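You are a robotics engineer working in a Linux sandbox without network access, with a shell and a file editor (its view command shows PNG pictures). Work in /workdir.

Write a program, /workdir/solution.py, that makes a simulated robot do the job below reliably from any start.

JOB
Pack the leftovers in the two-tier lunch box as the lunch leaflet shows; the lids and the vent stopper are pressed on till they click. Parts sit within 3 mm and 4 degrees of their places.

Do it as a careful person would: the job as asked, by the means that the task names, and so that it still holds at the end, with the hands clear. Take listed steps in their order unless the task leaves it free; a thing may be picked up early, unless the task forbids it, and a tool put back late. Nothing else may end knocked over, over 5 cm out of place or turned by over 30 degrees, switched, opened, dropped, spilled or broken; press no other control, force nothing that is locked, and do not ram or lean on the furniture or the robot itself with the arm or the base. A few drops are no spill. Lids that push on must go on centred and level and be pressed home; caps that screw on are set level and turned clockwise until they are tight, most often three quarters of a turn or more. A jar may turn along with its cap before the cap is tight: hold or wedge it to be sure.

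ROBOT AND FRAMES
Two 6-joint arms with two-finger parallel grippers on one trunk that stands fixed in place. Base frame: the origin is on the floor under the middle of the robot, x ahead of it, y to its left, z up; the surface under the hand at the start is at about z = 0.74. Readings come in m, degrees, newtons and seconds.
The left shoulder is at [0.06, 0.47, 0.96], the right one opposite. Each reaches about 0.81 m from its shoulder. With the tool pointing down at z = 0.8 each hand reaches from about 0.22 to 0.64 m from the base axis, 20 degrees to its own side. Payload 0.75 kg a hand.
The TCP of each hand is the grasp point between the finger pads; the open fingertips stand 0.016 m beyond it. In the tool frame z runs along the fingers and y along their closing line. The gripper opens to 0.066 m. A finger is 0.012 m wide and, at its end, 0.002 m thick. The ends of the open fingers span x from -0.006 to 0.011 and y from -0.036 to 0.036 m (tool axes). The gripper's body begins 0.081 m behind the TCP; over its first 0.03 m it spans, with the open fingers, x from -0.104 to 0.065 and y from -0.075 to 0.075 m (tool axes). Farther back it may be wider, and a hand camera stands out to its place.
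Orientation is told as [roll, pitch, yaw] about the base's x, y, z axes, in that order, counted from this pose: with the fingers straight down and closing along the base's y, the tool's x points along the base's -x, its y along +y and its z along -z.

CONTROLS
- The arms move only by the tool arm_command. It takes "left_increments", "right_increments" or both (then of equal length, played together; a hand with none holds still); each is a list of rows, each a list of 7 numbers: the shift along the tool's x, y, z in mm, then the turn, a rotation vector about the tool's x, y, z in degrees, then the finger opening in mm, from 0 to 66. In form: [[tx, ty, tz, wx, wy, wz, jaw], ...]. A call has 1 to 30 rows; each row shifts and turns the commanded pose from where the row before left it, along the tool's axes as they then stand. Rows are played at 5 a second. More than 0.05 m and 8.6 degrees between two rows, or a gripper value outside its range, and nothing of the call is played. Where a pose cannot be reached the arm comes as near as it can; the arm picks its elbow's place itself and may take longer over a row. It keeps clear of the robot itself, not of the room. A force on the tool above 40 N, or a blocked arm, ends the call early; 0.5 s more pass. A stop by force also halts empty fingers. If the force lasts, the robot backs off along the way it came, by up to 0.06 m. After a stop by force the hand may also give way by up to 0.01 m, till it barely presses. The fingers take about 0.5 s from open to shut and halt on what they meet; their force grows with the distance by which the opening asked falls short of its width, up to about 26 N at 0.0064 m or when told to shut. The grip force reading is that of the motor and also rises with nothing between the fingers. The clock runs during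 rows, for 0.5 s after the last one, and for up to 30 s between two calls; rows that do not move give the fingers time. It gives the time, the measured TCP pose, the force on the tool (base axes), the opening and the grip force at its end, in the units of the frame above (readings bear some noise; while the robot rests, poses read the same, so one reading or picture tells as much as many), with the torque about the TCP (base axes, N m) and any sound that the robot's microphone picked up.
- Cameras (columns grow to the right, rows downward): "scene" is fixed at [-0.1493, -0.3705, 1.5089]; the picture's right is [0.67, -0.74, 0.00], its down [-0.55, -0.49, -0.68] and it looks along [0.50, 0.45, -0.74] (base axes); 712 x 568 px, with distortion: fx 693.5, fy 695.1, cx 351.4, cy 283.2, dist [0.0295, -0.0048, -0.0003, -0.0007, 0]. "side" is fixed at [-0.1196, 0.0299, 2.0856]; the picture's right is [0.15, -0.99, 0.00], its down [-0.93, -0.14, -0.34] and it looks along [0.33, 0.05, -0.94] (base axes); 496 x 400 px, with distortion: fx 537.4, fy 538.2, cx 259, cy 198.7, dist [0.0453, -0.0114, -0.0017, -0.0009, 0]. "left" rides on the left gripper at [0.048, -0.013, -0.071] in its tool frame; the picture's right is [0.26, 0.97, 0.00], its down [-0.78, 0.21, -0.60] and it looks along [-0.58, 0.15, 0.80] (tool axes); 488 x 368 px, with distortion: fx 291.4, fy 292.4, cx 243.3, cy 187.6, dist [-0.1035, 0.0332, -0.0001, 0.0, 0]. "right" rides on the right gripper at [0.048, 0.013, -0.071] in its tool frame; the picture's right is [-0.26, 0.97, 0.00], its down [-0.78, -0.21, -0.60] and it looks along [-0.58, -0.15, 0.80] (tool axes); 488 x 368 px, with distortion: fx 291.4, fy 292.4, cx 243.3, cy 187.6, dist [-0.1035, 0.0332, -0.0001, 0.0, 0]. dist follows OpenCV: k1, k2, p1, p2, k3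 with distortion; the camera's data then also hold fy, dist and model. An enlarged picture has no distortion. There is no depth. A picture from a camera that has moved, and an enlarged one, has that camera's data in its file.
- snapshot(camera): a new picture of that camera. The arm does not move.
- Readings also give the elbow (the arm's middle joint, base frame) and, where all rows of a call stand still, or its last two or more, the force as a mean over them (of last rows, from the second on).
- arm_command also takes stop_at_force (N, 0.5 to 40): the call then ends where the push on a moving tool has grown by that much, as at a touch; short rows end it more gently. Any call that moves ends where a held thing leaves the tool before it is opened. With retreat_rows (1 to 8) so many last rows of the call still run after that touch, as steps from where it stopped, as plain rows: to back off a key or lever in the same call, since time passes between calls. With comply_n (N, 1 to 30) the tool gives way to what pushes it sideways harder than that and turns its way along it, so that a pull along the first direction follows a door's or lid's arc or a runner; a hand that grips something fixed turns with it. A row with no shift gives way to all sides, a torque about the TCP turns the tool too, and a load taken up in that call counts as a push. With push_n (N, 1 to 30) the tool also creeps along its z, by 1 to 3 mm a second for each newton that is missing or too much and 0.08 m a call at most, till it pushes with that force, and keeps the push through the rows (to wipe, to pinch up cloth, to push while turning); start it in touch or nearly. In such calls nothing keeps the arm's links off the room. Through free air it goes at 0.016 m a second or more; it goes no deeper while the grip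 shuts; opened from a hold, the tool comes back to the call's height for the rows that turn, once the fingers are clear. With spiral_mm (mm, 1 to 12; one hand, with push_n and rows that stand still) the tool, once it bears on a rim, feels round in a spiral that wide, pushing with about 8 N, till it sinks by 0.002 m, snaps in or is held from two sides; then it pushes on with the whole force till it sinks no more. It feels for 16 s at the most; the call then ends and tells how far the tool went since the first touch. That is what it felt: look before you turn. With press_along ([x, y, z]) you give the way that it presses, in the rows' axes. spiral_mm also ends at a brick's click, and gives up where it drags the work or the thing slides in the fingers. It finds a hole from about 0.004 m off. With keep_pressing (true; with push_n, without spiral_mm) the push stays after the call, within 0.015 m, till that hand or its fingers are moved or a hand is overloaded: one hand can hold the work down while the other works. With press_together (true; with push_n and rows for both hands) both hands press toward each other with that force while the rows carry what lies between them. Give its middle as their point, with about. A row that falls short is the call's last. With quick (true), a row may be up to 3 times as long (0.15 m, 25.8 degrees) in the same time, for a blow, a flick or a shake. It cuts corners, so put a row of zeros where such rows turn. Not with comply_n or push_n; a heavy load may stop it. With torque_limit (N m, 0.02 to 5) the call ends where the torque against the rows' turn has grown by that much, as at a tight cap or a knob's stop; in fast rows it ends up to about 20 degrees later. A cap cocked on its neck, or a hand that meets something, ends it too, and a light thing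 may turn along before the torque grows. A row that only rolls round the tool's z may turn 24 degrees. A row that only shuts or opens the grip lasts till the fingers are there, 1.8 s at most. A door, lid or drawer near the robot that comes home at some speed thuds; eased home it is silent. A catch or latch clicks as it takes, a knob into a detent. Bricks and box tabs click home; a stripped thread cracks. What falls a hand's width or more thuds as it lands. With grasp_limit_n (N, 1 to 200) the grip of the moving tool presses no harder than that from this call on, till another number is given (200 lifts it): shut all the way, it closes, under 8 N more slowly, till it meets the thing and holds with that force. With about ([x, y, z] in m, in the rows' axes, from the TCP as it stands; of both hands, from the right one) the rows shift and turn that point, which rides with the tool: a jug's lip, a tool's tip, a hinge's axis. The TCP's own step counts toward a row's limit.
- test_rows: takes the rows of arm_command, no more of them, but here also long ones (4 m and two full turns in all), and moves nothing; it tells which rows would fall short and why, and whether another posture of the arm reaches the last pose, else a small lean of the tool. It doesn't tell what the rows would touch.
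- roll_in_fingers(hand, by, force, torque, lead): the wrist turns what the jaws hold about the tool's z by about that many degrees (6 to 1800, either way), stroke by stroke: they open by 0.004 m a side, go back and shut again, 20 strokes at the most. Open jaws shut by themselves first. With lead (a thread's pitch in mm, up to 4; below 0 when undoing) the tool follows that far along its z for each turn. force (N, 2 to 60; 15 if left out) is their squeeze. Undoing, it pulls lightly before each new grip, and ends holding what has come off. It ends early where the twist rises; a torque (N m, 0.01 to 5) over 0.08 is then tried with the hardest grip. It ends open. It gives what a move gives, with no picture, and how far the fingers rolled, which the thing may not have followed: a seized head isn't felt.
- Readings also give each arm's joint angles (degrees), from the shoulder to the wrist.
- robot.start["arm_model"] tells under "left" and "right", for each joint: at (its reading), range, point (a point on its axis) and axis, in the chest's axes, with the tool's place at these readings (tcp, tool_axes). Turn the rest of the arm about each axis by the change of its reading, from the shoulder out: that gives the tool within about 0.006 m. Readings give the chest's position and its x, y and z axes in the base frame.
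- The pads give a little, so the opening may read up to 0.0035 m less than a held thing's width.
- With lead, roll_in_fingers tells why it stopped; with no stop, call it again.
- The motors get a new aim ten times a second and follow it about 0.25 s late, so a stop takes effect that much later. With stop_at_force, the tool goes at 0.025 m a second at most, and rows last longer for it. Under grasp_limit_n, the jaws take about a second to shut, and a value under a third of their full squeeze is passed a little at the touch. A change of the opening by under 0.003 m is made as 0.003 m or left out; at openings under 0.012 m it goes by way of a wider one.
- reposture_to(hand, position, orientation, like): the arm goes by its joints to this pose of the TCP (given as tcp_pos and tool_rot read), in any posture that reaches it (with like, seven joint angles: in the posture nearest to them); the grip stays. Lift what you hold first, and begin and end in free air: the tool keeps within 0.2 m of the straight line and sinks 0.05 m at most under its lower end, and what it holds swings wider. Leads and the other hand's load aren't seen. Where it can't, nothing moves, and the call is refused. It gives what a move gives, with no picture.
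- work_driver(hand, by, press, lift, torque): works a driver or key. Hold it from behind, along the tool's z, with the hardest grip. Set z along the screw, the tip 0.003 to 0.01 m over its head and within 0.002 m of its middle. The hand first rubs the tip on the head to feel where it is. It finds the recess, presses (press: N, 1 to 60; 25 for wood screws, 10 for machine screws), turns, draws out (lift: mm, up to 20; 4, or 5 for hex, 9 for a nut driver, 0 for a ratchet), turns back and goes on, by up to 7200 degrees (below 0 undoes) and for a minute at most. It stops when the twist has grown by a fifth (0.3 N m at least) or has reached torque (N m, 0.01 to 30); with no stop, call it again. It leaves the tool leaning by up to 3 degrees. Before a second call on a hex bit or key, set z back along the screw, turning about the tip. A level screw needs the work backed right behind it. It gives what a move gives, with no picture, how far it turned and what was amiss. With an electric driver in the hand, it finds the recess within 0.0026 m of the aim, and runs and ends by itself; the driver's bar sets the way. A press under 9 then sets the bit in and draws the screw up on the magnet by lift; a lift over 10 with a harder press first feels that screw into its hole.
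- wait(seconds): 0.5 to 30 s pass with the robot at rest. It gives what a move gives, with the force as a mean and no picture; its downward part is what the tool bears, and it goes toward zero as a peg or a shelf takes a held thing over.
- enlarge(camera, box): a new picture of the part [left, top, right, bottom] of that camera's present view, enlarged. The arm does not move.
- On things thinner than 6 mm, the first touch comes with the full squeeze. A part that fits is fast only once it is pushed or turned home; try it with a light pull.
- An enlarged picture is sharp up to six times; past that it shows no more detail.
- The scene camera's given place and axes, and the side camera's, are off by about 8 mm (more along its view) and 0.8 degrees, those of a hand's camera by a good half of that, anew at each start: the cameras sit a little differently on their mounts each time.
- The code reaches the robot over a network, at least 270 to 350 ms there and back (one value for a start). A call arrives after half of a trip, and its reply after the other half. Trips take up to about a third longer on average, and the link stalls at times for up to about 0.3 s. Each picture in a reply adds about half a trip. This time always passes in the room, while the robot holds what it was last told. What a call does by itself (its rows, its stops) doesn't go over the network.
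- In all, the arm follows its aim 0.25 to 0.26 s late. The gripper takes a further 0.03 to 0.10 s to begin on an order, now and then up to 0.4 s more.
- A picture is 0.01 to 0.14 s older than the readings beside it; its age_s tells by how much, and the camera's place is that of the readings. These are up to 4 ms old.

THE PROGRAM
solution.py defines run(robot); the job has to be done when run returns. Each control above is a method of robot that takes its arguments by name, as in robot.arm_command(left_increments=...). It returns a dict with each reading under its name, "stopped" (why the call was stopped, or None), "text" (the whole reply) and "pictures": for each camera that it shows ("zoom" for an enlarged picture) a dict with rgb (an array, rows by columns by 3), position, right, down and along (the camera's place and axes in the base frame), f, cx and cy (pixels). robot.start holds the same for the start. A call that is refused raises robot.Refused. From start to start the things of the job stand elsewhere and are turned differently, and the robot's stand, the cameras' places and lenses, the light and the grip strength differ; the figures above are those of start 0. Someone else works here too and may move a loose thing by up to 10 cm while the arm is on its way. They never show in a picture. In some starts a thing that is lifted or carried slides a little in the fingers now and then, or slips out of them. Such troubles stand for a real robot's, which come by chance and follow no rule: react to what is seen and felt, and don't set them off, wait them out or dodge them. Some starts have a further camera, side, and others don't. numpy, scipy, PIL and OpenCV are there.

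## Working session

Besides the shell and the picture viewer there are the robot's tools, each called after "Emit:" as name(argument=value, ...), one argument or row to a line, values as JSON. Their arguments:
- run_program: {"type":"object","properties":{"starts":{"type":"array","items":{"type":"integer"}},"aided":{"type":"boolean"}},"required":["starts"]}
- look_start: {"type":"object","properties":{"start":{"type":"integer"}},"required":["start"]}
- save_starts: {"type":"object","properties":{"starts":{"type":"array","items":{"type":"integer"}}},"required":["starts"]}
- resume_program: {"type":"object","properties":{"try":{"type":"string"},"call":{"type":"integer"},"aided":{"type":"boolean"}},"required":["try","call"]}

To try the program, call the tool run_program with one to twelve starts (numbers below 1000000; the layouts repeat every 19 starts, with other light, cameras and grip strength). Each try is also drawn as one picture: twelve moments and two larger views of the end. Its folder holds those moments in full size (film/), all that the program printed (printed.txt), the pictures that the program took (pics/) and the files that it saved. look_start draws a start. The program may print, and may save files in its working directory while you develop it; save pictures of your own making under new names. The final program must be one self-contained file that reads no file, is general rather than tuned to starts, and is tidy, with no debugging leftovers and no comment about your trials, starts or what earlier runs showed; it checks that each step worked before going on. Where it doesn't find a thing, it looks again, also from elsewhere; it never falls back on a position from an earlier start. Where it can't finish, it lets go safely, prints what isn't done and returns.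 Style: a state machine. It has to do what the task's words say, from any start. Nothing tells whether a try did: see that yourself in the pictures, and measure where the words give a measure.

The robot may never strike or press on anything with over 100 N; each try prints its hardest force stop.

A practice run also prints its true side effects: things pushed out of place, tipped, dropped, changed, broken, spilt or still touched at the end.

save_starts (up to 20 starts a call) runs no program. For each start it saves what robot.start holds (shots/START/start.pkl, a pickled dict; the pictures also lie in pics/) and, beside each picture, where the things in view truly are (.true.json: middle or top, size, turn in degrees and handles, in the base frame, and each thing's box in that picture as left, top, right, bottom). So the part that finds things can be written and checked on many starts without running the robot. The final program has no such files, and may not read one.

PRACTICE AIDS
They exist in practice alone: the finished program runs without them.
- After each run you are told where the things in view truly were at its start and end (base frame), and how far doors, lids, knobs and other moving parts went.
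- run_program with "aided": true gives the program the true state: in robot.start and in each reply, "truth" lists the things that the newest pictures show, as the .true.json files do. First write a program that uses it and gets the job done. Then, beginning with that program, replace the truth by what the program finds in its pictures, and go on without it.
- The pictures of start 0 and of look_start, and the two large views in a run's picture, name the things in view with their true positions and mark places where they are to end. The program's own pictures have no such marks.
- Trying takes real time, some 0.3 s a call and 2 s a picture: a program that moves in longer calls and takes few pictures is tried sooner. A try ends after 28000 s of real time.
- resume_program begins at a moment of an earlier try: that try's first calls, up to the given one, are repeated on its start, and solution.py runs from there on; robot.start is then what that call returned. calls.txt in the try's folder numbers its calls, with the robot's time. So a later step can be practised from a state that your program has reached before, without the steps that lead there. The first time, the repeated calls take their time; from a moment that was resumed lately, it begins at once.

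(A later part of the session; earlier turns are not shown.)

```bash
cd /workdir && cat src/40_vision.py
```

```text
# ---------------------------------------------------------------- seeing

# For each colour, the ranges of hue (degrees), saturation and brightness: score 0, 1, 1, 0 at the four marks.
ANY = (-999, -998, 998, 999)
COLOURS = {
    "teal": ((140, 160, 200, 215), (0.12, 0.35, 2, 3), (0.03, 0.08, 2, 3)),
    "cream": ((34, 39, 90, 120), (0.03, 0.08, 0.28, 0.42), (0.25, 0.4, 2, 3)),
    "orange": ((5, 14, 28, 35), (0.48, 0.62, 2, 3), (0.1, 0.2, 2, 3)),
    "roast": ((5, 18, 39, 44), (0.3, 0.66, 2, 3), (0.05, 0.12, 2, 3)),
    "green": ((45, 58, 120, 150), (0.05, 0.2, 2, 3), (0.02, 0.06, 0.55, 0.8)),
    "rice": ((28, 36, 65, 90), (0.035, 0.1, 0.28, 0.42), (0.12, 0.25, 2, 3)),
    "sauce": ((38, 43, 65, 80), (0.2, 0.42, 2, 3), (0.25, 0.45, 2, 3)),
    "yellow": ((36, 43, 62, 75), (0.45, 0.62, 2, 3), (0.18, 0.32, 2, 3)),
    "pink": ((-55, -40, -8, 2), (0.25, 0.45, 2, 3), (0.15, 0.3, 2, 3)),
    "purple": ((-70, -45, 0, 14), (0.12, 0.28, 2, 3), (0.02, 0.06, 0.5, 0.7)),
    "plain": (ANY, (-2, -1, 0.15, 0.36), (0.12, 0.25, 2, 3)),
    "black": (ANY, ANY, (-2, -1, 0.15, 0.45)),
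    "amber": ((5, 14, 42, 55), (0.15, 0.6, 2, 3), (0.1, 0.2, 2, 3)),
    "brown": ((-20, 0, 80, 150), ANY, (0.02, 0.05, 2, 3)),
    "pale": ((20, 35, 120, 165), (-2, -1, 0.4, 0.6), (0.05, 0.12, 2, 3)),
    "maroon": ((-55, -40, 2, 18), (0.15, 0.35, 2, 3), (0.02, 0.06, 2, 3)),
}
# With only the box behind it, a thing is still told by a wider range when it glares or lies in deep shade. The cream
# tier is then followed by the bright line of its rim.
IN_THE_BOX = {"orange": "amber", "roast": "brown", "rice": "pale", "pink": "maroon", "cream": "rim"}
GAMMA = 2.2
# Further ranges for colours that glare or lie in the hand's shade.
OTHER_LIGHT = {
    "sauce": ((28, 33, 60, 70), (0.45, 0.55, 2, 3), (0.08, 0.15, 0.55, 0.65)),
    "purple": ((-70, -45, 25, 35), (0.22, 0.3, 0.62, 0.72), (0.02, 0.05, 0.3, 0.42)),
    "cream": (ANY, (-2, -1, 0.1, 0.2), (0.86, 0.94, 2, 3)),
    "orange": ((5, 14, 50, 58), (0.5, 0.65, 2, 3), (0.93, 0.97, 2, 3)),
    "amber": ((5, 14, 65, 75), (0.16, 0.3, 2, 3), (0.93, 0.97, 2, 3)),
}


def sample(image, pixels, outside=0.0):
    pixels = np.asarray(pixels, np.float32)
    return cv2.remap(image, pixels[..., 0], pixels[..., 1], cv2.INTER_LINEAR, borderValue=outside)


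def white_balance(pictures):
    """Gains that make the commonest near-grey of the pictures neutral."""
    pixels = np.vstack([picture["rgb"][::2, ::2].reshape(-1, 3) for picture in pictures]).astype(float)
    pixels = np.log(pixels[(pixels.max(1) < 245) & (pixels.min(1) > 60)])
    edges = np.arange(-0.18, 0.181, 0.006)
    counts = np.histogram2d(pixels[:, 0] - pixels[:, 1], pixels[:, 2] - pixels[:, 1], (edges, edges))[0]
    red, blue = np.unravel_index(ndimage.gaussian_filter(counts, 2).argmax(), counts.shape)
    return np.exp(-np.array([edges[red] + 0.003, 0.0, edges[blue] + 0.003])).astype(np.float32)


class View:
    """A picture of a hand camera, with the arm's readings at the time."""

    def __init__(self, arm, picture, things=()):
        self.arm, self.gap, self.things = arm, arm.gap, things
        self.rgb = cv2.GaussianBlur(picture["rgb"].astype(np.float32) / 255, (0, 0), 0.7)
        self.light = cv2.GaussianBlur((picture["rgb"].astype(np.float32) / 255) ** GAMMA, (0, 0), 0.7)
        self.focus, self.middle = picture["f"], np.array([picture["cx"], picture["cy"]])
        self.q = arm.solve(camera_pose(picture) @ inverse(arm.mount), arm.q)
        self.load = arm.gravity(self.q)
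        self.jitter = np.zeros(6)
        self.scores, self.known = {}, (None, None)
        self.hidden = np.zeros(self.rgb.shape[:2], np.float32)

    def hide_fingers(self):
        mount = inverse(self.arm.mount @ small_pose(self.arm.error[10:]))
        for sign in (1, -1):
            for lengths in ((0, 54), (52, 62, 68)):
                self.cover(self.pixels(apply(mount, finger(self.gap, sign, lengths))), 2)

    def cover(self, pixels, margin):
        hull = cv2.convexHull(np.clip(pixels, -9000, 9000).round().astype(np.int32))
        cv2.fillConvexPoly(self.hidden, hull, 1.0)
        cv2.polylines(self.hidden, [hull], True, 1.0, 2 * margin)

    def blocked(self, points, own):
        """Which points of the thing own lie behind other things."""
        behind = np.zeros(len(points), bool)
        for thing in self.things:
            if thing is own:
                continue
            ends = apply(inverse(thing.pose), np.vstack([points, self.camera[:3, 3]]))
            low, high, heights = ends.min(0), ends.max(0), ends @ DIRECTIONS.T
            rise = heights[-1] - heights[:-1] + 1e-12
            for least, most, offsets in thing.kind.solids:
                if np.all(least < high) and np.all(most > low):
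                    crossing = (offsets - heights[:-1]) / rise
                    enters, leaves = np.where(rise < 0, crossing, -9).max(1), np.where(rise > 0, crossing, 1).min(1)
                    behind |= (enters > 0.02) & (enters < leaves)
        return behind

    @property
    def camera(self):
        key = self.arm.error.tobytes() + self.jitter.tobytes()
        if key != self.known[0]:
            self.known = key, displaced(self.arm.true_camera(self.q, self.load, self.arm.error), self.jitter)
        return self.known[1]

    def pixels(self, local):
        return self.middle + self.focus * local[..., :2] / np.maximum(local[..., 2:], 1e-3)

    def project(self, points):
        return self.pixels(apply(inverse(self.camera), points))

    def gradient(self, points, normals):
        """By how many pixels a point moves along a normal in the picture, per metre along each base axis."""
        local = apply(inverse(self.camera), points)
        slant = (local[:, :2] * normals).sum(1) / local[:, 2]
        return (np.c_[normals, -slant] * (self.focus / local[:, 2:])) @ self.camera[:3, :3].T

    @cached_property
    def hsv(self):
        # A channel that is nearly clipped says little about the cast, and bright colours come out paler.
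        gains = 1 + (self.arm.balance - 1) * np.clip((1 - self.rgb) / 0.15, 0, 1)
        hue, saturation, value = cv2.split(cv2.cvtColor(self.rgb * gains, cv2.COLOR_RGB2HSV))
        return (hue + 90) % 360 - 90, saturation / (1.55 - 0.8 * value), value

    def score(self, colour):
        if colour not in self.scores:
            scores = [np.prod([np.interp(channel, marks, (0, 1, 1, 0)) for channel, marks in zip(self.hsv, ranges)], 0)
                      for ranges in (COLOURS[colour], OTHER_LIGHT.get(colour)) if ranges]
            self.scores[colour] = np.max(scores, 0).astype(np.float32)
        return self.scores[colour]


def outline(view, thing, spacing=4.0):
    """Model points along the outline of a thing in a view, with their pixels and outward normals."""
    kind, where = thing.kind, thing.pose
    hulls, found = [], [np.empty((0, 8))]
    for points in [RIM] if thing.colour == "rim" else kind.parts:
        local = apply(inverse(view.camera) @ where, points)
        if local[:, 2].min() < 0.015:
            continue
        pixels = view.pixels(local)
        hull = cv2.convexHull(pixels.astype(np.float32), returnPoints=False).ravel()
        following = np.roll(hull, -1)
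        sides = pixels[following] - pixels[hull]
        lengths = np.linalg.norm(sides, axis=1) + 1e-9
        normals = sides[:, ::-1] * (1, -1) / lengths[:, None]
        ends = np.cumsum(lengths)
        count = int(np.clip(ends[-1] / spacing, 24, 300))
        marks = (np.arange(count) + 0.5) * ends[-1] / count
        side = np.searchsorted(ends, marks)
        share = (1 - (ends[side] - marks) / lengths[side])[:, None]
        model = points[hull[side]] * (1 - share) + points[following[side]] * share
        found.append(np.c_[model, view.project(apply(where, model)), normals[side], np.full(count, len(hulls))])
        hulls.append((normals, (normals * pixels[hull]).sum(1)))
    found = np.vstack(found)
    for index, (normals, offsets) in enumerate(hulls):
        found = found[(found[:, 7] == index) | ((found[:, 3:5] @ normals.T - offsets).max(1) > 1.5)]
    found = found[found[:, 2] > kind.crest]
    if kind.glossy:
        slant = ((view.middle - found[:, 3:5]) * found[:, 5:7]).sum(1) / view.focus
        facing = np.c_[found[:, 5:7], slant] @ view.camera[2, :3]
        found = found[(facing > -0.02) | (facing < -0.35)]
    return found[:, :3], found[:, 3:5], found[:, 5:7]


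PLAIN_SHARE, BAND_CONTRAST = 0.25, 0.03


def steepness(light, edges, colour):
    """How fast lines of colour samples change across their edges; mere shading of the inner colour counts little."""
    change = np.gradient(light, axis=1)
    if colour == "cream":  # the lit rim is brighter than both the wall and what lies beyond
        return np.maximum(-change[..., 2], 0)
    rows = np.arange(len(light))[:, None]
    inner, outer = (light[rows, np.clip(edges[:, None] + span, 0, light.shape[1] - 1)].mean(1)
                    for span in (np.arange(-6, -1), np.arange(3, 8)))
    other = outer - inner * ((outer * inner).sum(1) / ((inner ** 2).sum(1) + 1e-9))[:, None]
    other /= np.linalg.norm(other, axis=1)[:, None] + 1e-9
    return np.maximum((change * other[:, None]).sum(2), 0) + PLAIN_SHARE * np.linalg.norm(change, axis=2)


def find_edges(view, colour, lines, steps, hidden, reach):
    """Along each line of pixels: how clearly a colour ends, and at which of the steps."""
    width = int(max(4, reach))
    sums = np.cumsum(sample(view.score(colour), lines), 1)
    drop = (2 * sums[:, width:-width] - sums[:, :-2 * width] - sums[:, 2 * width:]) / width
    drop[hidden[:, width:-width]] = 0
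    best = width + (drop * np.exp(-0.5 * (steps[width:-width] / reach) ** 2)).argmax(1)
    # The colours tell which edge it is; the steepest change of the picture tells just where it lies.
    slope = steepness(sample(view.light, lines), best, colour)
    return drop[np.arange(len(lines)), best - width], peaks(slope, steps, steps[best] + 0.25)


def find_bands(view, pixels, normals, steps, hidden, reach, breadth):
    """Likewise for a band of some breadth that is brighter than both its sides."""
    def rise(side):
        ends = [steps + side * np.maximum(breadth[:, None] / 2, 1.0) + ahead for ahead in (-0.75, 0.75)]
        before, after = (sample(view.rgb, pixels[:, None] + end[..., None] * normals[:, None]) for end in ends)
        return np.maximum(side * (before - after) / (before + after + 0.1), 0)

    band = np.sqrt((rise(-1) * rise(1)).max(2)) / BAND_CONTRAST
    band[hidden] = 0
    best = (np.sqrt(band) * np.exp(-0.5 * (steps / reach) ** 2)).argmax(1)
    return band[np.arange(len(band)), best], peaks(band, steps, steps[best])


def peaks(curves, steps, guesses):
    weights = curves.astype(float) ** 4 * np.exp(-0.5 * (steps - guesses[:, None]) ** 2) + 1e-30
    return (weights * steps).sum(1) / weights.sum(1)


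class Sighting:
    """The edges of one thing in one view, sought within reach pixels of where it is expected."""

    def __init__(self, view, thing, reach):
        self.view, self.thing, self.swell = view, thing, 0.0
        points, pixels, normals = outline(view, thing)
        span = 2 * reach + max(4, reach)
        steps = np.arange(-span, span + 1) / 2
        lines = pixels[:, None] + steps[:, None] * normals[:, None]
        self.seen, self.visible = 0.0, 0
        self.points, self.normals, self.offsets = points[:0], normals[:0], np.empty(0)
        hidden = ndimage.maximum_filter1d(sample(view.hidden, lines, 1.0) > 0.1, 7, 1) if len(points) else np.True_
        if hidden.all():
            return
        world = apply(thing.pose, points)
        if thing.colour == "rim":
            breadth = WALL * MM * np.linalg.norm(view.gradient(world, normals)[:, :2], axis=1)
            strength, shift = find_bands(view, pixels, normals, steps, hidden, reach, breadth)
        else:
            strength, shift = find_edges(view, thing.colour, lines, steps, hidden, reach)
        visible = ~hidden[:, span] & ~view.blocked(world, thing)
        good = visible & (strength > 0.25)
        self.seen, self.visible = visible.mean(), visible.sum()
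        self.points, self.normals = points[good], normals[good]
        self.offsets = (pixels[good] * normals[good]).sum(1) + shift[good]

    def misses(self):
        """Distance of each edge from the outline in pixels, the edge's place, and its pixels per metre there."""
        world = apply(self.thing.pose, self.points)
        miss = (self.view.project(world) * self.normals).sum(1) - self.offsets + self.swell
        return miss, world, self.view.gradient(world, self.normals)

    def noise(self, gradient, blur=1.0):
        return np.hypot(0.5 * blur, self.thing.kind.roughness * np.linalg.norm(gradient, axis=1).mean())

    def agreeing(self):
        """How many of the visible places on the outline have their edge close by."""
        if not len(self.points):
            return 0
        miss, _, gradient = self.misses()
        noise, miss = self.noise(gradient), miss - self.swell
        return int((np.abs(miss - np.clip(np.median(miss), -1.5 * noise, 1.5 * noise)) < 2.5 * noise).sum())


def displaced(a, twist):
    """Pose a, shifted and turned about its own origin along the base axes."""
    return pose(a[:3, 3] + twist[:3], turn(twist[3:]) @ a[:3, :3])


class Belief:
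    """By how much some things that move as one may be off their poses, along and about the axes of a frame."""

    def __init__(self, things, spread, frame=None):
        self.expected = {thing: thing.pose for thing in things}
        self.spread, self.offset = spread, np.zeros(6)
        self.frame = pose(things[0].middle) if frame is None else frame

    def move(self, step):
        self.offset = self.offset + step
        for thing, expected in self.expected.items():
            thing.pose = self.frame @ small_pose(self.offset) @ inverse(self.frame) @ expected


JITTER = np.r_[[0.3 * MM] * 3, [0.06 * DEG] * 3]


def adjust(sightings, beliefs, arms=(), blur=1.0, rounds=3):
    """Moves the things that have a belief, and the calibration of the arms, till the outlines lie on the edges."""
    sightings = [s for s in sightings if len(s.points) > 3]
    views = [view for view in dict.fromkeys(s.view for s in sightings) if view.arm in arms]
    views = views if len(views) > 1 else []
    owners = {thing: belief for belief in beliefs for thing in belief.expected}
    columns, size = {}, 0
    for group, width in ((beliefs, 6), (arms, 16), (views, 6), (sightings, 1)):
        for member in group:
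            columns[member] = np.arange(size, size + width)
            size += width
    for _ in range(rounds):
        spread, offset = np.ones(size), np.zeros(size)
        for belief in beliefs:
            spread[columns[belief]], offset[columns[belief]] = belief.spread, belief.offset
        for arm in arms:
            spread[columns[arm]], offset[columns[arm]] = arm.spread, arm.error - arm.expected
        for view in views:
            spread[columns[view]], offset[columns[view]] = JITTER, view.jitter
        levers = {view: view.arm.camera_levers(view.q, view.load) for view in {s.view for s in sightings}}
        normal, pull = np.zeros((size, size)), np.zeros(size)
        for s in sightings:
            miss, world, gradient = s.misses()
            noise = s.noise(gradient, blur)
            spread[columns[s]], offset[columns[s]] = noise, s.swell
            parts = {s: np.ones((len(miss), 1))}
            if s.thing in owners:
                belief = owners[s.thing]
                pivot, axes = apply(belief.frame, belief.offset[:3]), belief.frame[:3, :3]
                parts[belief] = np.c_[gradient @ axes, np.cross(world - pivot, gradient) @ axes]
            moved = -np.c_[gradient, np.cross(world - s.view.camera[:3, 3], gradient)]
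            if s.view in views:
                parts[s.view] = moved
            if s.view.arm in arms:
                parts[s.view.arm] = moved @ levers[s.view]
            jacobian, index = np.hstack(list(parts.values())), np.concatenate([columns[member] for member in parts])
            # Neighbouring edges err alike, so a long outline counts for less than its length.
            weight = min(1.0, 3 / np.sqrt(len(miss))) / (noise ** 2 + 0.5 * miss ** 2)
            normal[np.ix_(index, index)] += jacobian.T @ (jacobian * weight[:, None])
            pull[index] += jacobian.T @ (weight * miss)
        spread = np.maximum(spread, 1e-9)
        step = -spread * np.linalg.solve(normal * np.outer(spread, spread) + np.eye(size),
                                         pull * spread + offset / spread)
        for belief in beliefs:
            belief.move(step[columns[belief]])
        for arm in arms:
            arm.error = arm.error + step[columns[arm]]
        for view in views:
            view.jitter += step[columns[view]]
        for s in sightings:
            s.swell += step[columns[s]][0]


def leeway(shift, height=0.0, yaw=0.0, tilt=0.0):
    """Spread of a pose from mm and degrees."""
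    return np.r_[shift * MM, shift * MM, height * MM, tilt * DEG, tilt * DEG, yaw * DEG]


def agreement(sightings):
    """Share of the visible outline that lies on edges, and how many whole outlines are visible."""
    return (sum(s.agreeing() for s in sightings) / max(1, sum(s.visible for s in sightings)),
            sum(s.seen for s in sightings))


def fit(thing, views, spread, reaches=(12, 6, 3, 3), frame=None):
    """Draws a thing onto its edges and returns the agreement."""
    beliefs = [Belief([thing], spread, frame)]
    for reach in reaches:
        sightings = [Sighting(view, thing, reach) for view in views]
        adjust(sightings, beliefs, blur=max(1.0, reach / 3), rounds=2)
    return agreement(sightings)


def patches(views, kind, rest, middle, radius, covers=(), cover_score=0.0):
    """Places near middle where the views show a patch of a kind's colour and shape, the clearest first.

    Where the things in covers stand, the colour is taken to match by cover_score.
    """
    points = apply(rest, kind.points)
    size = np.ptp(points[:, :2], axis=0)
    cell = float(np.clip(np.sqrt(size.prod()) / 16, 2 * MM, 10 * MM))
    half = int(norm(size) / 2 / cell) + 5
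    ticks = np.arange(-int(radius / cell) - half, int(radius / cell) + half + 1) * cell
    wide = np.linalg.norm(points[:, :2], axis=1)
    level = points[wide > 0.97 * wide.max(), 2]
    grid = np.stack(np.meshgrid(middle[0] + ticks, middle[1] + ticks, middle[2] + (level.mean() + level.max()) / 2),
                    -1)[:, :, 0]
    colour, weight = np.zeros((2, *grid.shape[:2]), np.float32)
    for view in views:
        ray = view.camera[:3, 3] - grid
        steep = np.clip(3 * (ray[..., 2] / np.linalg.norm(ray, axis=2) - 0.45), 0, 1).astype(np.float32)
        pixels = view.project(grid)
        clear = steep * (1 - sample(view.hidden, pixels, 1.0))
        colour += clear * sample(view.score(kind.colour), pixels)
        weight += clear
    known = (weight > 0.05).astype(np.float32)
    colour = known * colour / np.maximum(weight, 0.05)
    for thing in covers:
        corners = (thing.points[:, :2] - grid[0, 0, :2]) / cell
        cv2.fillConvexPoly(colour, cv2.convexHull(corners.round().astype(np.int32)), cover_score)
    yaws = np.arange(0, kind.period, max(4 * DEG, 3 * cell / size.max())) if kind.period else np.zeros(1)
    responses = []
    for yaw in yaws:
        inner = np.zeros((2 * half + 1,) * 2, np.uint8)
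        corners = (points @ turn(UP * yaw).T)[:, :2] / cell + half
        cv2.fillConvexPoly(inner, cv2.convexHull(corners.round().astype(np.int32)), 1)
        ring = cv2.dilate(inner, cv2.getStructuringElement(cv2.MORPH_ELLIPSE, (9, 9))) - inner
        means = []
        for mask in (inner, ring):
            kernel = (mask / mask.sum()).astype(np.float32)
            share = cv2.filter2D(known, -1, kernel)
            means.append((cv2.filter2D(colour, -1, kernel) / np.maximum(share, 0.01), share))
        responses.append((means[0][0] - means[1][0]) * np.clip(2 * np.minimum(means[0][1], means[1][1]) - 0.2, 0, 1))
    response = np.max(responses, 0)
    peak = (response == ndimage.maximum_filter(response, int(max(size.min(), 25 * MM) / cell) | 1)) & (response > 0.15)
    peak &= np.linalg.norm(grid[..., :2] - middle[:2], axis=2) <= radius
    order = sorted(zip(*np.nonzero(peak)), key=lambda at: -response[at])
    return [flat_pose(*grid[at][:2], middle[2], yaws[np.argmax([r[at] for r in responses])]) @ rest for at in order]
```

```bash
cd /workdir && cat src/60_planning.py; cat w/judge.py
```

```text
# ---------------------------------------------------------------- planning

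RELEASE = 3.5 * MM  # the fingers let go with this much play
HOVER_ROOM = 14 * MM
NEAR_BODY = 0.235
OVERSHOOT = MM * np.array([-10.0, 0.0, -18.0])  # how far toward the robot's body a command may lead the tool
RELAY_COST, BARE_TABLE_COST = 3.0, 6.0
SIGHT = np.array([0.0, -0.27, 1.0])  # a line of sight, in the camera's axes, that passes well clear of the fingers


def backed(tool, distance):
    """A tool pose, drawn back along the fingers."""
    return tool @ pose(-distance * UP)


def tool_pose(x, y, z, yaw, pitch):
    return pose((x, y, z), tool_rotation(yaw * DEG, pitch * DEG))


def parking(arm):
    return tool_pose(0.30, 0.42 * arm.outward, 1.0, -35 * arm.outward, 5)


def release_opening(hold):
    return max(hold.width + RELEASE, 13 * MM)


class Leg:
    """One carry by one arm: the thing, taken as its twin, is set down at place.

    The last leg ends at the thing's goal, or by its offset beside or above it. A short one only shifts
    the thing there from close by.
    """

    def __init__(self, arm, twin, grip, opening, place, cost):
        self.arm, self.twin, self.grip, self.opening, self.place, self.cost = arm, twin, grip, opening, place, cost
        self.last, self.short, self.offset = True, False, np.zeros(3)

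    @property
    def closing_line(self):
        """The level direction in which the fingers stand apart when they let go."""
        line = (self.place @ self.grip)[:3, 1] * (1, 1, 0)
        return line / norm(line)


class Planner:
    """Chooses arms, grips and ways."""

    def __init__(self, scene, arms):
        self.scene, self.arms = scene, arms
        # After a setback the costs are shaken by whim, so that another grip or view gets its turn.
        self.whim, self.dice = 0.0, np.random.default_rng(0)

    def room(self, tools, gap, ignore=(), load=None):
        """Least distance from the hand, and the points of its load, to the things, for each tool pose."""
        points, radii = hand_points(gap)
        if load is not None:
            points, radii = np.vstack([points, load]), np.r_[radii, np.zeros(len(load))]
        rooms = []
        for batch in np.array_split(tools, len(tools) // 100 + 1):
            world = points @ batch[:, :3, :3].transpose(0, 2, 1) + batch[:, None, :3, 3]
            rooms.append((self.scene.clearance(world, ignore, HOVER_ROOM + 7 * MM) - radii).min(1))
        return np.concatenate(rooms)

    def make_way(self, arm):
        """Parks the other arm."""
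        for other in self.arms:
            if other is not arm and norm((other.tool - parking(other))[:3, 3]) > 60 * MM:
                other.follow(self.way(other, parking(other)))

    def reaches(self, arm, target, opening, caution=1.0):
        """Whether an arm can come down to a pose, also by the robot's own word where its body is near."""
        near = apply(target, hand_points(opening)[0])[:, 0].min() < NEAR_BODY
        try:
            path = arm.line([raised(target, 80 * MM), shifted(target, near * caution * OVERSHOOT)], 60 * MM)
        except OutOfReach:
            return False
        if near:
            self.make_way(arm)
        return not near or arm.allows(path, opening)

    def awkwardness(self, arm, tools, gap, ignore):
        """A cost for each tool pose, which is infinite where the arm cannot work from it."""
        lean = np.arccos(np.clip(-tools[..., 2, 2], -1, 1))
        wrist = tools[..., :3, 3] - arm.WRIST * tools[..., :3, 2] - arm.shoulder
        reach = np.maximum(np.linalg.norm(wrist, axis=-1), np.linalg.norm(wrist + 60 * MM * UP, axis=-1))
        roll = wrap(np.arctan2(-tools[..., 0, 1], tools[..., 1, 1]) - np.arctan2(wrist[..., 1], wrist[..., 0]))
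        cost = (lean / (20 * DEG)) ** 2 + (np.maximum(reach - 0.555, 0) / 0.025) ** 2 + (roll / (170 * DEG)) ** 4
        cost += self.whim * self.dice.random(cost.shape)
        cost[(lean > 55 * DEG) | (reach > arm.SPAN - 4 * MM) | (np.abs(roll) > 160 * DEG)] = np.inf
        possible = np.isfinite(cost)
        if possible.any():
            there = tools[possible]
            stations = there, backed(there, 50 * MM), pose(25 * MM * UP) @ there
            room = np.min([self.room(station, gap, ignore) for station in stations], 0)
            cost[possible] += np.where(room > 0.3 * MM, (np.maximum(5 * MM - room, 0) / (2.5 * MM)) ** 2, np.inf)
        return cost

    def options(self, arm, kind, where, gap, ignore):
        """Tool poses and their costs for a thing at a pose, by grip and twin."""
        tools = where @ np.array(kind.twins)[None] @ np.array(kind.hold.grips)[:, None]
        return tools, self.awkwardness(arm, tools, gap, ignore) + np.array(kind.hold.tolls)[:, None]

    def picks(self, arm, kind, where, ignore):
        """Like options, with a wide or else a narrow opening, which is returned too."""
        wide, narrow = kind.hold.opening, release_opening(kind.hold) + 2 * MM
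        tools, costs = self.options(arm, kind, where, wide, ignore)
        tight = self.options(arm, kind, where, narrow, ignore)[1] + 1.5
        costs[np.isinf(tight)] = np.inf  # the fingers would close on something else
        return tools, np.minimum(costs, tight), np.where(costs <= tight, wide, narrow)

    def places(self, arm, kind, where, ignore):
        opening = release_opening(kind.hold)
        tools, costs = self.options(arm, kind, where, opening, ignore)
        return tools, costs, np.full(costs.shape, opening)

    def best_leg(self, arm, kind, picks, places, caution, bound=np.inf):
        """The cheapest pair of a pick and a place with the same grip, or None if none costs less than bound."""
        while True:
            totals = picks[1].min(1) + places[1].min(1)
            grip = totals.argmin()
            if totals[grip] >= bound:
                return None
            pick, place = (grip, picks[1][grip].argmin()), (grip, places[1][grip].argmin())
            if not self.reaches(arm, picks[0][pick], picks[2][pick], caution):
                picks[1][pick] = np.inf
            elif not self.reaches(arm, places[0][place], places[2][place], caution):
                places[1][place] = np.inf
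            else:
                return Leg(arm, kind.twins[pick[1]], kind.hold.grips[grip], picks[2][pick],
                           places[0][place] @ inverse(kind.hold.grips[grip]), totals[grip])

    def spots(self, thing, arms, goal, count=2):
        """Free places, well apart, where a thing can be left for some arms; best on the tray or the mat."""
        scene, kind = self.scene, thing.kind
        known = np.vstack([other.points[:, :2] for other in scene.things if other.kind not in (DECK, LEAFLET)])
        border = cv2.convexHull(known.astype(np.float32))
        grid = product(*(np.arange(low, high, 15 * MM) for low, high in zip(known.min(0), known.max(0))))
        ranked = []
        for x, y in grid:
            reach = max(norm(arm.shoulder[:2] - (x, y)) for arm in arms)
            if reach < 0.68 and cv2.pointPolygonTest(border, (x, y), True) > kind.size[0] / 2:
                basin = scene.under((x, y, 1.0), thing)
                if basin is None or basin.kind in FIXTURES:
                    cost = max(reach, 0.52) + 0.05 * norm(thing.middle[:2] - (x, y))
                    ranked.append((cost, x, y, scene.ground((x, y, 1.0), thing)))
        ranked.sort()
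        outline = kind.footprint + 5 * MM * UP
        found = []
        for yaw in yaw_of(goal) + np.arange(0, kind.period or 0.1, np.pi / 4):
            wheres = np.array([flat_pose(x, y, z, yaw) for _, x, y, z in ranked]).reshape(-1, 4, 4)
            points = outline @ wheres[:, :3, :3].transpose(0, 2, 1) + wheres[:, None, :3, 3]
            wheres = wheres[scene.free(points, thing)]
            bare = wheres[:, 2, 3] < TABLE_Z + MM
            for group in (wheres[~bare], wheres[bare]):
                for _ in range(count):
                    found += list(group[:1])
                    group = group[np.linalg.norm((group - group[:1])[:, :2, 3], axis=1) > 40 * MM]
        return found

    def trouble(self, thing, goal):
        """A rough cost for choosing between like things: a near and upright one comes first."""
        return norm(thing.middle - goal[:3, 3]) + 0.2 * tilt_of(thing.pose) + self.whim * self.dice.random()

    def plan(self, thing, goal, bold):
        """The next leg that takes a thing toward its goal, or None. Only a bold plan may touch other things."""
        for caution, wedge in ((1.0, 0), (0.3, 0), (0.3, 4), (0.3, 8), (0.3, 12))[:None if bold else 2]:
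            with self.scene.yielding(wedge * MM):
                leg = self.next_leg(thing, goal, caution)
            if leg:
                return leg
        return None

    def next_leg(self, thing, goal, caution):
        kind, ignore = thing.kind, [thing]
        picks = {arm: self.picks(arm, kind, thing.pose, ignore) for arm in self.arms}
        places = {arm: self.places(arm, kind, goal, ignore) for arm in self.arms}
        upright = tilt_of(thing.pose) < 30 * DEG
        legs = [self.best_leg(arm, kind, picks[arm], places[arm], caution) for arm in self.arms if upright]
        best = min(filter(None, legs), key=lambda leg: leg.cost, default=None)
        for first, second in product(self.arms, repeat=2):
            pick, place = picks[first][1].min(), places[second][1].min()
            if pick + place + RELAY_COST >= (best.cost if best else np.inf):
                continue
            for spot in self.spots(thing, (first, second), goal):
                toll = RELAY_COST + BARE_TABLE_COST * (spot[2, 3] < TABLE_Z + MM)
                bound = (best.cost if best else np.inf) - toll
                if pick + place >= bound:
                    continue
                onward = self.best_leg(second, kind, self.picks(second, kind, spot, ignore), places[second],
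                                       caution, bound - pick)
                leg = onward and self.best_leg(first, kind, picks[first], self.places(first, kind, spot, ignore),
                                               caution, bound - onward.cost)
                if leg:
                    best, leg.last = leg, False
                    leg.cost += onward.cost + toll
        return best

    def touch(self, thing):
        """The best arm to press a thing home, and the tool's pose in the thing's frame."""
        kind, choices = thing.kind, []
        grips = (np.array(kind.twins)[None] @ np.array(kind.press.grips)[:, None]).reshape(-1, 4, 4)
        for arm in self.arms:
            costs = self.awkwardness(arm, thing.pose @ grips, kind.press.gap, self.scene.all_of(kind))
            choices += [(cost, arm, grip) for cost, grip in zip(costs, grips) if cost < np.inf]
        for _, arm, grip in sorted(choices, key=lambda choice: choice[0]):
            if self.reaches(arm, thing.pose @ grip, kind.press.gap):
                return arm, grip
        raise OutOfReach()

    def vantages(self, point, distance):
        """Up to three arms and tool poses for looking down on a point: from above first, then from other sides."""
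        arm = min(self.arms, key=lambda arm: norm(arm.shoulder - point))
        tools = np.array([pose(rotation=tool_rotation(yaw * DEG, pitch * DEG))
                          for yaw in range(-180, 180, 15) for pitch in range(-30, 25, 6)])
        cameras = tools @ arm.mount
        sights = cameras[:, :3, :3] @ SIGHT / norm(SIGHT)
        tools[:, :3, 3] = point - distance * sights - cameras[:, :3, 3]
        costs, slants = self.awkwardness(arm, tools, WIDE_OPEN, ()), np.arccos(-sights[:, 2])
        yaws = np.array([yaw_of(tool) for tool in tools])
        for usual_slant in (15 * DEG, 45 * DEG, 45 * DEG):
            ranked = np.argsort(costs + (slants / usual_slant) ** 2)[:np.isfinite(costs).sum()]
            best = next((index for index in ranked if self.reaches(arm, tools[index], WIDE_OPEN)), None)
            if best is None:
                return
            yield arm, tools[best]
            costs[(np.abs(wrap(yaws - yaws[best])) < 70 * DEG) | (sights @ sights[best] > np.cos(15 * DEG))] = np.inf

    def hover(self, tool, gap, load):
        """The lowest pose straight above a tool pose from which on the hand and its load stay well clear."""
        return self.first_clear([raised(tool, height) for height in np.arange(0, 160, 2) * MM], gap, load)

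    def stand_off(self, tool):
        """Likewise along the fingers, for the empty hand at any opening."""
        return self.first_clear([backed(tool, back) for back in np.arange(24, 160, 4) * MM], WIDE_OPEN, TIP[None])

    def afar(self, tool, load):
        """A pose well back from a tool pose, for a first view of the place."""
        tools = np.array([backed(tool, 110 * MM), backed(tool, 70 * MM), raised(tool, 60 * MM)])
        return tools[np.minimum(self.room(tools, WIDE_OPEN, load=load), 9 * MM).argmax()]

    def first_clear(self, tools, gap, load):
        near = self.room(np.array(tools), gap, self.scene.all_of(DECK, LEAFLET), load) < HOVER_ROOM
        return tools[min(len(tools) - 1, np.flatnonzero(near).max(initial=-1) + 1)]

    def way(self, arm, target):
        """Joint readings that take the hand and its load over all things to a pose."""
        load = arm.load_points
        points = np.vstack([hand_points(WIDE_OPEN)[0], *([load] if arm.load else [])])
        skyline = max(thing.points[:, 2].max() for thing in self.scene.things if thing.kind not in FIXTURES)
        ways = []
        for inward, lift in product((0.0, 0.1, -0.08), (22 * MM + 0.8 * arm.overhang, 60 * MM)):
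            ends = [raised(end, max(0.0, skyline + lift - apply(end, points)[:, 2].min()))
                    for end in (arm.tool, target)]
            corners = [ends[0], *(shifted(end, (-inward, 0, 0)) for end in ends if inward), ends[1]]
            try:
                rise, whole = len(arm.line(corners[:1], 35 * MM)), arm.line([*corners, target], 35 * MM)
                across = whole[max(0, rise - 2):len(arm.line(corners, 35 * MM))]
            except OutOfReach:
                continue
            room = self.room(np.array([arm.true_tool(q) for q in across]), WIDE_OPEN, load=load).min()
            if room > 8 * MM:
                return whole
            ways.append((room, whole))
        room, whole = max(ways, key=lambda way: way[0], default=(-1.0, None))
        if room < 0:
            raise OutOfReach()
        return whole
"""stdin: lines 'start | L x y yaw | U x y yaw | d x y yaw | c x y yaw | s x y | r .. | p | u | m | T x y yaw' (mm)"""
import sys,numpy as np
for line in sys.stdin:
    if '|' not in line: continue
    P=[p.split() for p in line.split('|')]; name=P[0][0]; B={p[0]:np.array(p[1:],float) for p in P[1:] if p[0] in 'LU'}; out=[]; worst=0
    for p in P[1:]:
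        k=p[0]; v=np.array(p[1:],float)
        if k=='L': continue
        b=B['U' if k in 'pumDT' else 'L']; a=np.radians(b[2]); R=np.array([[np.cos(a),np.sin(a)],[-np.sin(a),np.cos(a)]]); o=R@(v[:2]-b[:2])
        if k in 'csrpum': o=o-np.sign(o)*(51,31)
        d=np.hypot(*o); y=(v[2]-b[2]+45)%90-45 if len(v)>2 else 0; worst=max(worst,d)
        out.append('%s%.1f%s%s'%(k,d,'/%d'%y if abs(y)>1 else '','*' if d>2.5 or abs(y)>3 else ''))
    print(name,'worst %.1f:'%worst,*out)
```

```bash
cd /workdir && ls -t w/*.py | head -12; cat w/t83.py; cat dev/j.py; grep -h "load" runs/030_*/dev.txt | grep -i " lid\|upper" | grep -v pot | head -60
```

```text
w/t83.py
w/lib.py
w/ed2.py
w/t82.py
w/t81.py
w/t80.py
w/t79.py
w/t78.py
w/t77.py
w/t76.py
w/t75.py
w/t74.py
import sys,pickle,re,numpy as np
np.set_printoptions(precision=1,suppress=True,linewidth=220)
for run in sys.argv[1:]:
    st,log=pickle.load(open(run+'/log.pkl','rb'))
    states=[(int(m[3]),m[1],m[2]) for m in re.finditer(r'^> (\w+) (.*?) call (\d+)',open(run+'/dev.txt').read(),re.M)]
    last=None; lastn=0; out=[]
    for n,(name,k,r,p) in enumerate(log,1):
        tr=r.get('truth') if p else None
        if not tr: continue
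        b=[u for u in tr if u['name']=='lower lunch box tier']
        if not b: continue
        b=np.r_[np.array(b[0]['centre'][:2])*1e3,b[0]['yaw']]
        if last is not None and np.abs(b-last).max()>.5:
            S=[s for s in states if lastn<=s[0]<n]
            out.append('%d %s %s %s'%(n,S[-1][2][:7] if S else '',"+".join(s[1][:5] for s in S if s[1] in('grasp','set_down','press')) or ('press' if any(s[1]=='press' for s in states if s[0]<n and s[0]>=lastn-6) else '?'),np.round(b-last).astype(int).tolist()))
        last,lastn=b,n
    print(run[5:],*out,sep=' | ')
import os, traceback
os.makedirs('ov',exist_ok=True)
KN={'lower lunch box tier':LOWER_TIER,'upper lunch box tier':UPPER_TIER,'divider':DIVIDER,'leftover chicken piece':CHICKEN,'leftover spinach clump':SPINACH,'rice ball':RICE,'sauce pot':POT,'fluted cup':CUP,'small plum':PLUM}
KINDS={k.name:k for k in [*INVENTORY,DECK,SEALED_POT]}
def fmt(d): return '(%.1f %.1f %.1f|%.1f %.1f %.1f)'%(*(d[:3]*1e3),*(d[3:]/DEG))
def overlay(v,things,name,scale=1.5):
    im=(v.rgb[:,:,::-1]**.8*255).astype(np.uint8).copy(); scale*=488/im.shape[1]
    im=cv2.resize(im,None,fx=scale,fy=scale,interpolation=cv2.INTER_CUBIC)
    for t in things:
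        if t.kind in (DECK,LEAFLET): continue
        for p in outline(v,t,6/scale*1.5)[1]:
            if abs(p).max()<2000: cv2.circle(im,tuple(int(round(x)) for x in ((p+.5)*scale-.5)*8),7,(0,0,255) if t is not v.arm.load else (255,0,0),-1,cv2.LINE_AA,3)
    cv2.putText(im,name,(3,14),0,.5,(0,0,0),3); cv2.putText(im,name,(3,14),0,.5,(255,255,255),1)
    cv2.imwrite('ov/%s.jpg'%name.split()[0],im,[1,88])
def wrapm(cls,name,after,before=None):
    old=getattr(cls,name)
    def new(*a,**k):
        if before: before(*a,**k)
        r=old(*a,**k)
        if after: after(r,*a,**k)
        return r
    new.__name__=name
    setattr(cls,name,new)
J=[None]
def plain(t): return (t.kind.name,t.pose.copy(),t.packed,False,t.inspected)
def arm_data(a): return {k:np.copy(getattr(a,k)) for k in ('error','surveyed','expected','spread','trim','command','jaw','balance','mount','q','gap')}
def before_begin(eyes,arm,doubts,error=None):
    job=J[0]; T=eyes.scene.things
    job.robot.series.append(dict(state=job.state_name,step=len(STEPS)-len(job.todo),n=job.robot.n,side=arm.side,arm=arm_data(arm),things=[plain(t) for t in T],doubts={T.index(t):d for t,d in doubts.items() if t in T},error=error,
        thing=T.index(job.thing) if job.thing in T else None,box=T.index(job.box) if job.box in T else None,far=job.far_row,load=arm.load and (arm.load.kind.name,arm.held.copy()),looks=[]))
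wrapm(Eyes,'begin',None,before_begin)
def after_look(r,eyes,part=WHOLE):
    arm=eyes.arm; v=eyes.views[-1]; n=eyes.robot.n; job=J[0]
    job.robot.series[-1]['looks'].append(dict(n=n,pic=eyes.robot.pics,q=arm.q.copy(),gap=arm.gap,truth=eyes.robot.log[-1][2].get('truth')))
    overlay(v,eyes.scene.in_the_open()+([arm.load] if arm.load else []),'%04d %s %s'%(n,job.state_name,job.thing.kind.name if job.thing else ''))
    d=difference(arm.chain(v.q+arm.joint_error(arm.surveyed,v.load))[0],arm.true_tool(v.q))
    S=[Sighting(v,t,3) for t in eyes.scene.in_the_open() if t.kind not in FIXTURES]; S=[s for s in S if s.visible>10]
    mine=[s for s in S if s.thing is job.thing or s.thing is job.box or s.agreeing()<.5*s.visible]
    dbg('  look',n,'cal',fmt(d),'box',fmt(eyes.beliefs[-1].offset),' '.join('%s:%d/%d'%(s.thing.kind.name[:3],s.agreeing(),s.visible) for s in mine),'+%d'%(len(S)-len(mine)))
wrapm(Eyes,'look',after_look)
def rel(job,t=None):
    r=inverse(job.box.pose)@(t or job.thing).pose; return '%s yaw %.1f'%(np.round(r[:3,3]*1e3,1),wrap(yaw_of(r),np.pi/2)/DEG if (t or job.thing).kind.period else 0)
LASTFIT=[(0,0)]
_fit=fit
def fit(*a,**k):
    r=_fit(*a,**k); LASTFIT[0]=r; return r
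def after_load(r,eyes,view):
    a=view.arm; dbg('  load q%.2f seen%.2f'%LASTFIT[0],fmt(difference(inverse(J[0].leg.grip),a.held)),'gap %.1f'%(a.gap*1e3))
wrapm(Eyes,'fit_load',after_load)
wrapm(Eyes,'misses',lambda r,eyes,t: r and dbg('  MISSES',t.kind.name,'%.2f %.2f'%agreement([Sighting(eyes.views[-1],t,3)]),t.middle*1e3,[u['centre'] for u in eyes.robot.truth or [] if KN.get(u['name']) is t.kind]))
wrapm(Arm,'push',lambda r,arm,q,forces: dbg('  push',arm.robot.n,'%.0f'%forces[-1],fmt(difference(arm.true_tool(q),arm.tool)),'z %.1f'%(arm.tool[2,3]*1e3),'F',arm.force))
wrapm(Arm,'settle',lambda r,arm,target,*a,**k: dbg('  settle',arm.robot.n,fmt(difference(target,arm.tool)),'F',arm.force))
wrapm(Job,'lower',lambda r,job,tool,entry: dbg('  lower' if r else '  JAM',job.robot.n,'entry %.0f'%(entry*1e3),fmt(difference(tool,job.arm.tool)),'F',job.arm.force))
wrapm(Job,'setback',lambda r,job,remedy: dbg('  SETBACK',job.setbacks,job.state_name,job.todo and job.step.kind.name,'->',r.__name__,'call',job.robot.n))
def after_take(r,arm,reply):
    if reply.get('stopped'): dbg('  STOPPED',reply['stopped'])
    if reply.get('heard'): dbg('  HEARD',arm.robot.n,reply['heard'])
wrapm(Arm,'take',after_take)
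def truth_rel(job,t=None):
    tr=job.robot.truth or []; t=t or job.thing
    for b in tr:
        if KN.get(b['name']) in (LOWER_TIER,UPPER_TIER): job.true_box[KN[b['name']]]=b
    b=job.true_box.get(LOWER_TIER if job.box.kind is LOWER_TIER else UPPER_TIER); kind=POT if t.kind is SEALED_POT else t.kind
    c=[u for u in tr if KN.get(u['name']) is kind]
    if not b or not c: return ''
    u=min(c,key=lambda u:norm(np.array(u['centre'])-t.middle)); B=flat_pose(*b['centre'][:2],b['centre'][2]-.027,b['yaw']*DEG)
    if B[:3,0]@job.box.pose[:3,0]<0: B=B@flat_pose(0,0,0,np.pi)
    return 'TRUE %s yaw %.0f tilt %s'%(np.round(apply(inverse(B),[*u['centre'][:2],u['centre'][2]-kind.size[2]/2])*1e3,1),wrap(u['yaw']*DEG-yaw_of(B),np.pi/2)/DEG if kind.period else 0,u['tilt'])
def state_hook(name):
    old=getattr(Job,name)
    def new(job):
        job.state_name=name; c0=_time.process_time()
        if name=='choose':
            T=job.scene.things
            if job.box and not job.setbacks: job.robot.saves.append(dict(n=job.robot.n,step=len(STEPS)-len(job.todo),things=[plain(t) for t in T],missing=[k.name for k in job.scene.missing],arms=[arm_data(a) for a in job.arms],box=T.index(job.box),far=job.far_row))
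        elif name!='audit': dbg('>',name,job.step.kind.name if job.todo else '','call',job.robot.n,'t=%.0f'%(_time.time()-job.robot.t0))
        if name=='tick_off': dbg('  RESULT',job.thing.kind.name,rel(job),truth_rel(job),'corr',job.corrections,'setb',job.setbacks)
        try: nxt=old(job)
        except Exception as e: dbg('  EXC',type(e).__name__,e,[f.name for f in traceback.extract_tb(e.__traceback__) if f.name!='new']); raise
        if name=='audit' and nxt.__name__!='choose': dbg('  AUDIT',job.thing.kind.name,rel(job),truth_rel(job),nxt.__name__)
        if name=='survey': dbg('  missing',[k.name for k in job.scene.missing])
        if name=='plan' and job.leg: l=job.leg; tool=job.destination()@l.grip; dbg('  leg',l.arm.side,'last' if l.last else 'relay','cost %.1f'%l.cost,'pick',angles_of((job.thing.pose@l.twin@l.grip)[:3,:3]),'place',tool[:3,3]*1e3,angles_of(tool[:3,:3]),'open %.0f'%(l.opening*1e3),'cpu %.1f'%(_time.process_time()-c0))
        if name=='grasp': dbg('  gap %.1f'%(job.leg.arm.gap*1e3),job.leg.arm.load and fmt(difference(inverse(job.leg.grip),job.leg.arm.held)))
        if name=='check' and nxt.__name__!='tick_off': dbg('  OFF',job.thing.kind.name,rel(job),truth_rel(job))
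        if name=='check': dbg('  others',*('%s %s %s;'%(t.kind.name[:3],rel(job,t)[:-8],truth_rel(job,t)[5:-12]) for t in job.contents() if norm((inverse(job.box.pose)@t.pose)[:2,3])>.02 and norm(np.abs((inverse(job.box.pose)@t.pose)[:2,3])-(.051,.031))>.002))
        return nxt
    new.__name__=name; setattr(Job,name,new)
for _n in 'survey sweep search find_box claim_box choose plan preview approach grasp carry set_down release press check tick_off audit recover dropped put_back let_go finish report'.split():
    if hasattr(Job,_n): state_hook(_n)
def new_job(robot):
    job=J[0]=Job(robot); job.true_box={}; return job
```

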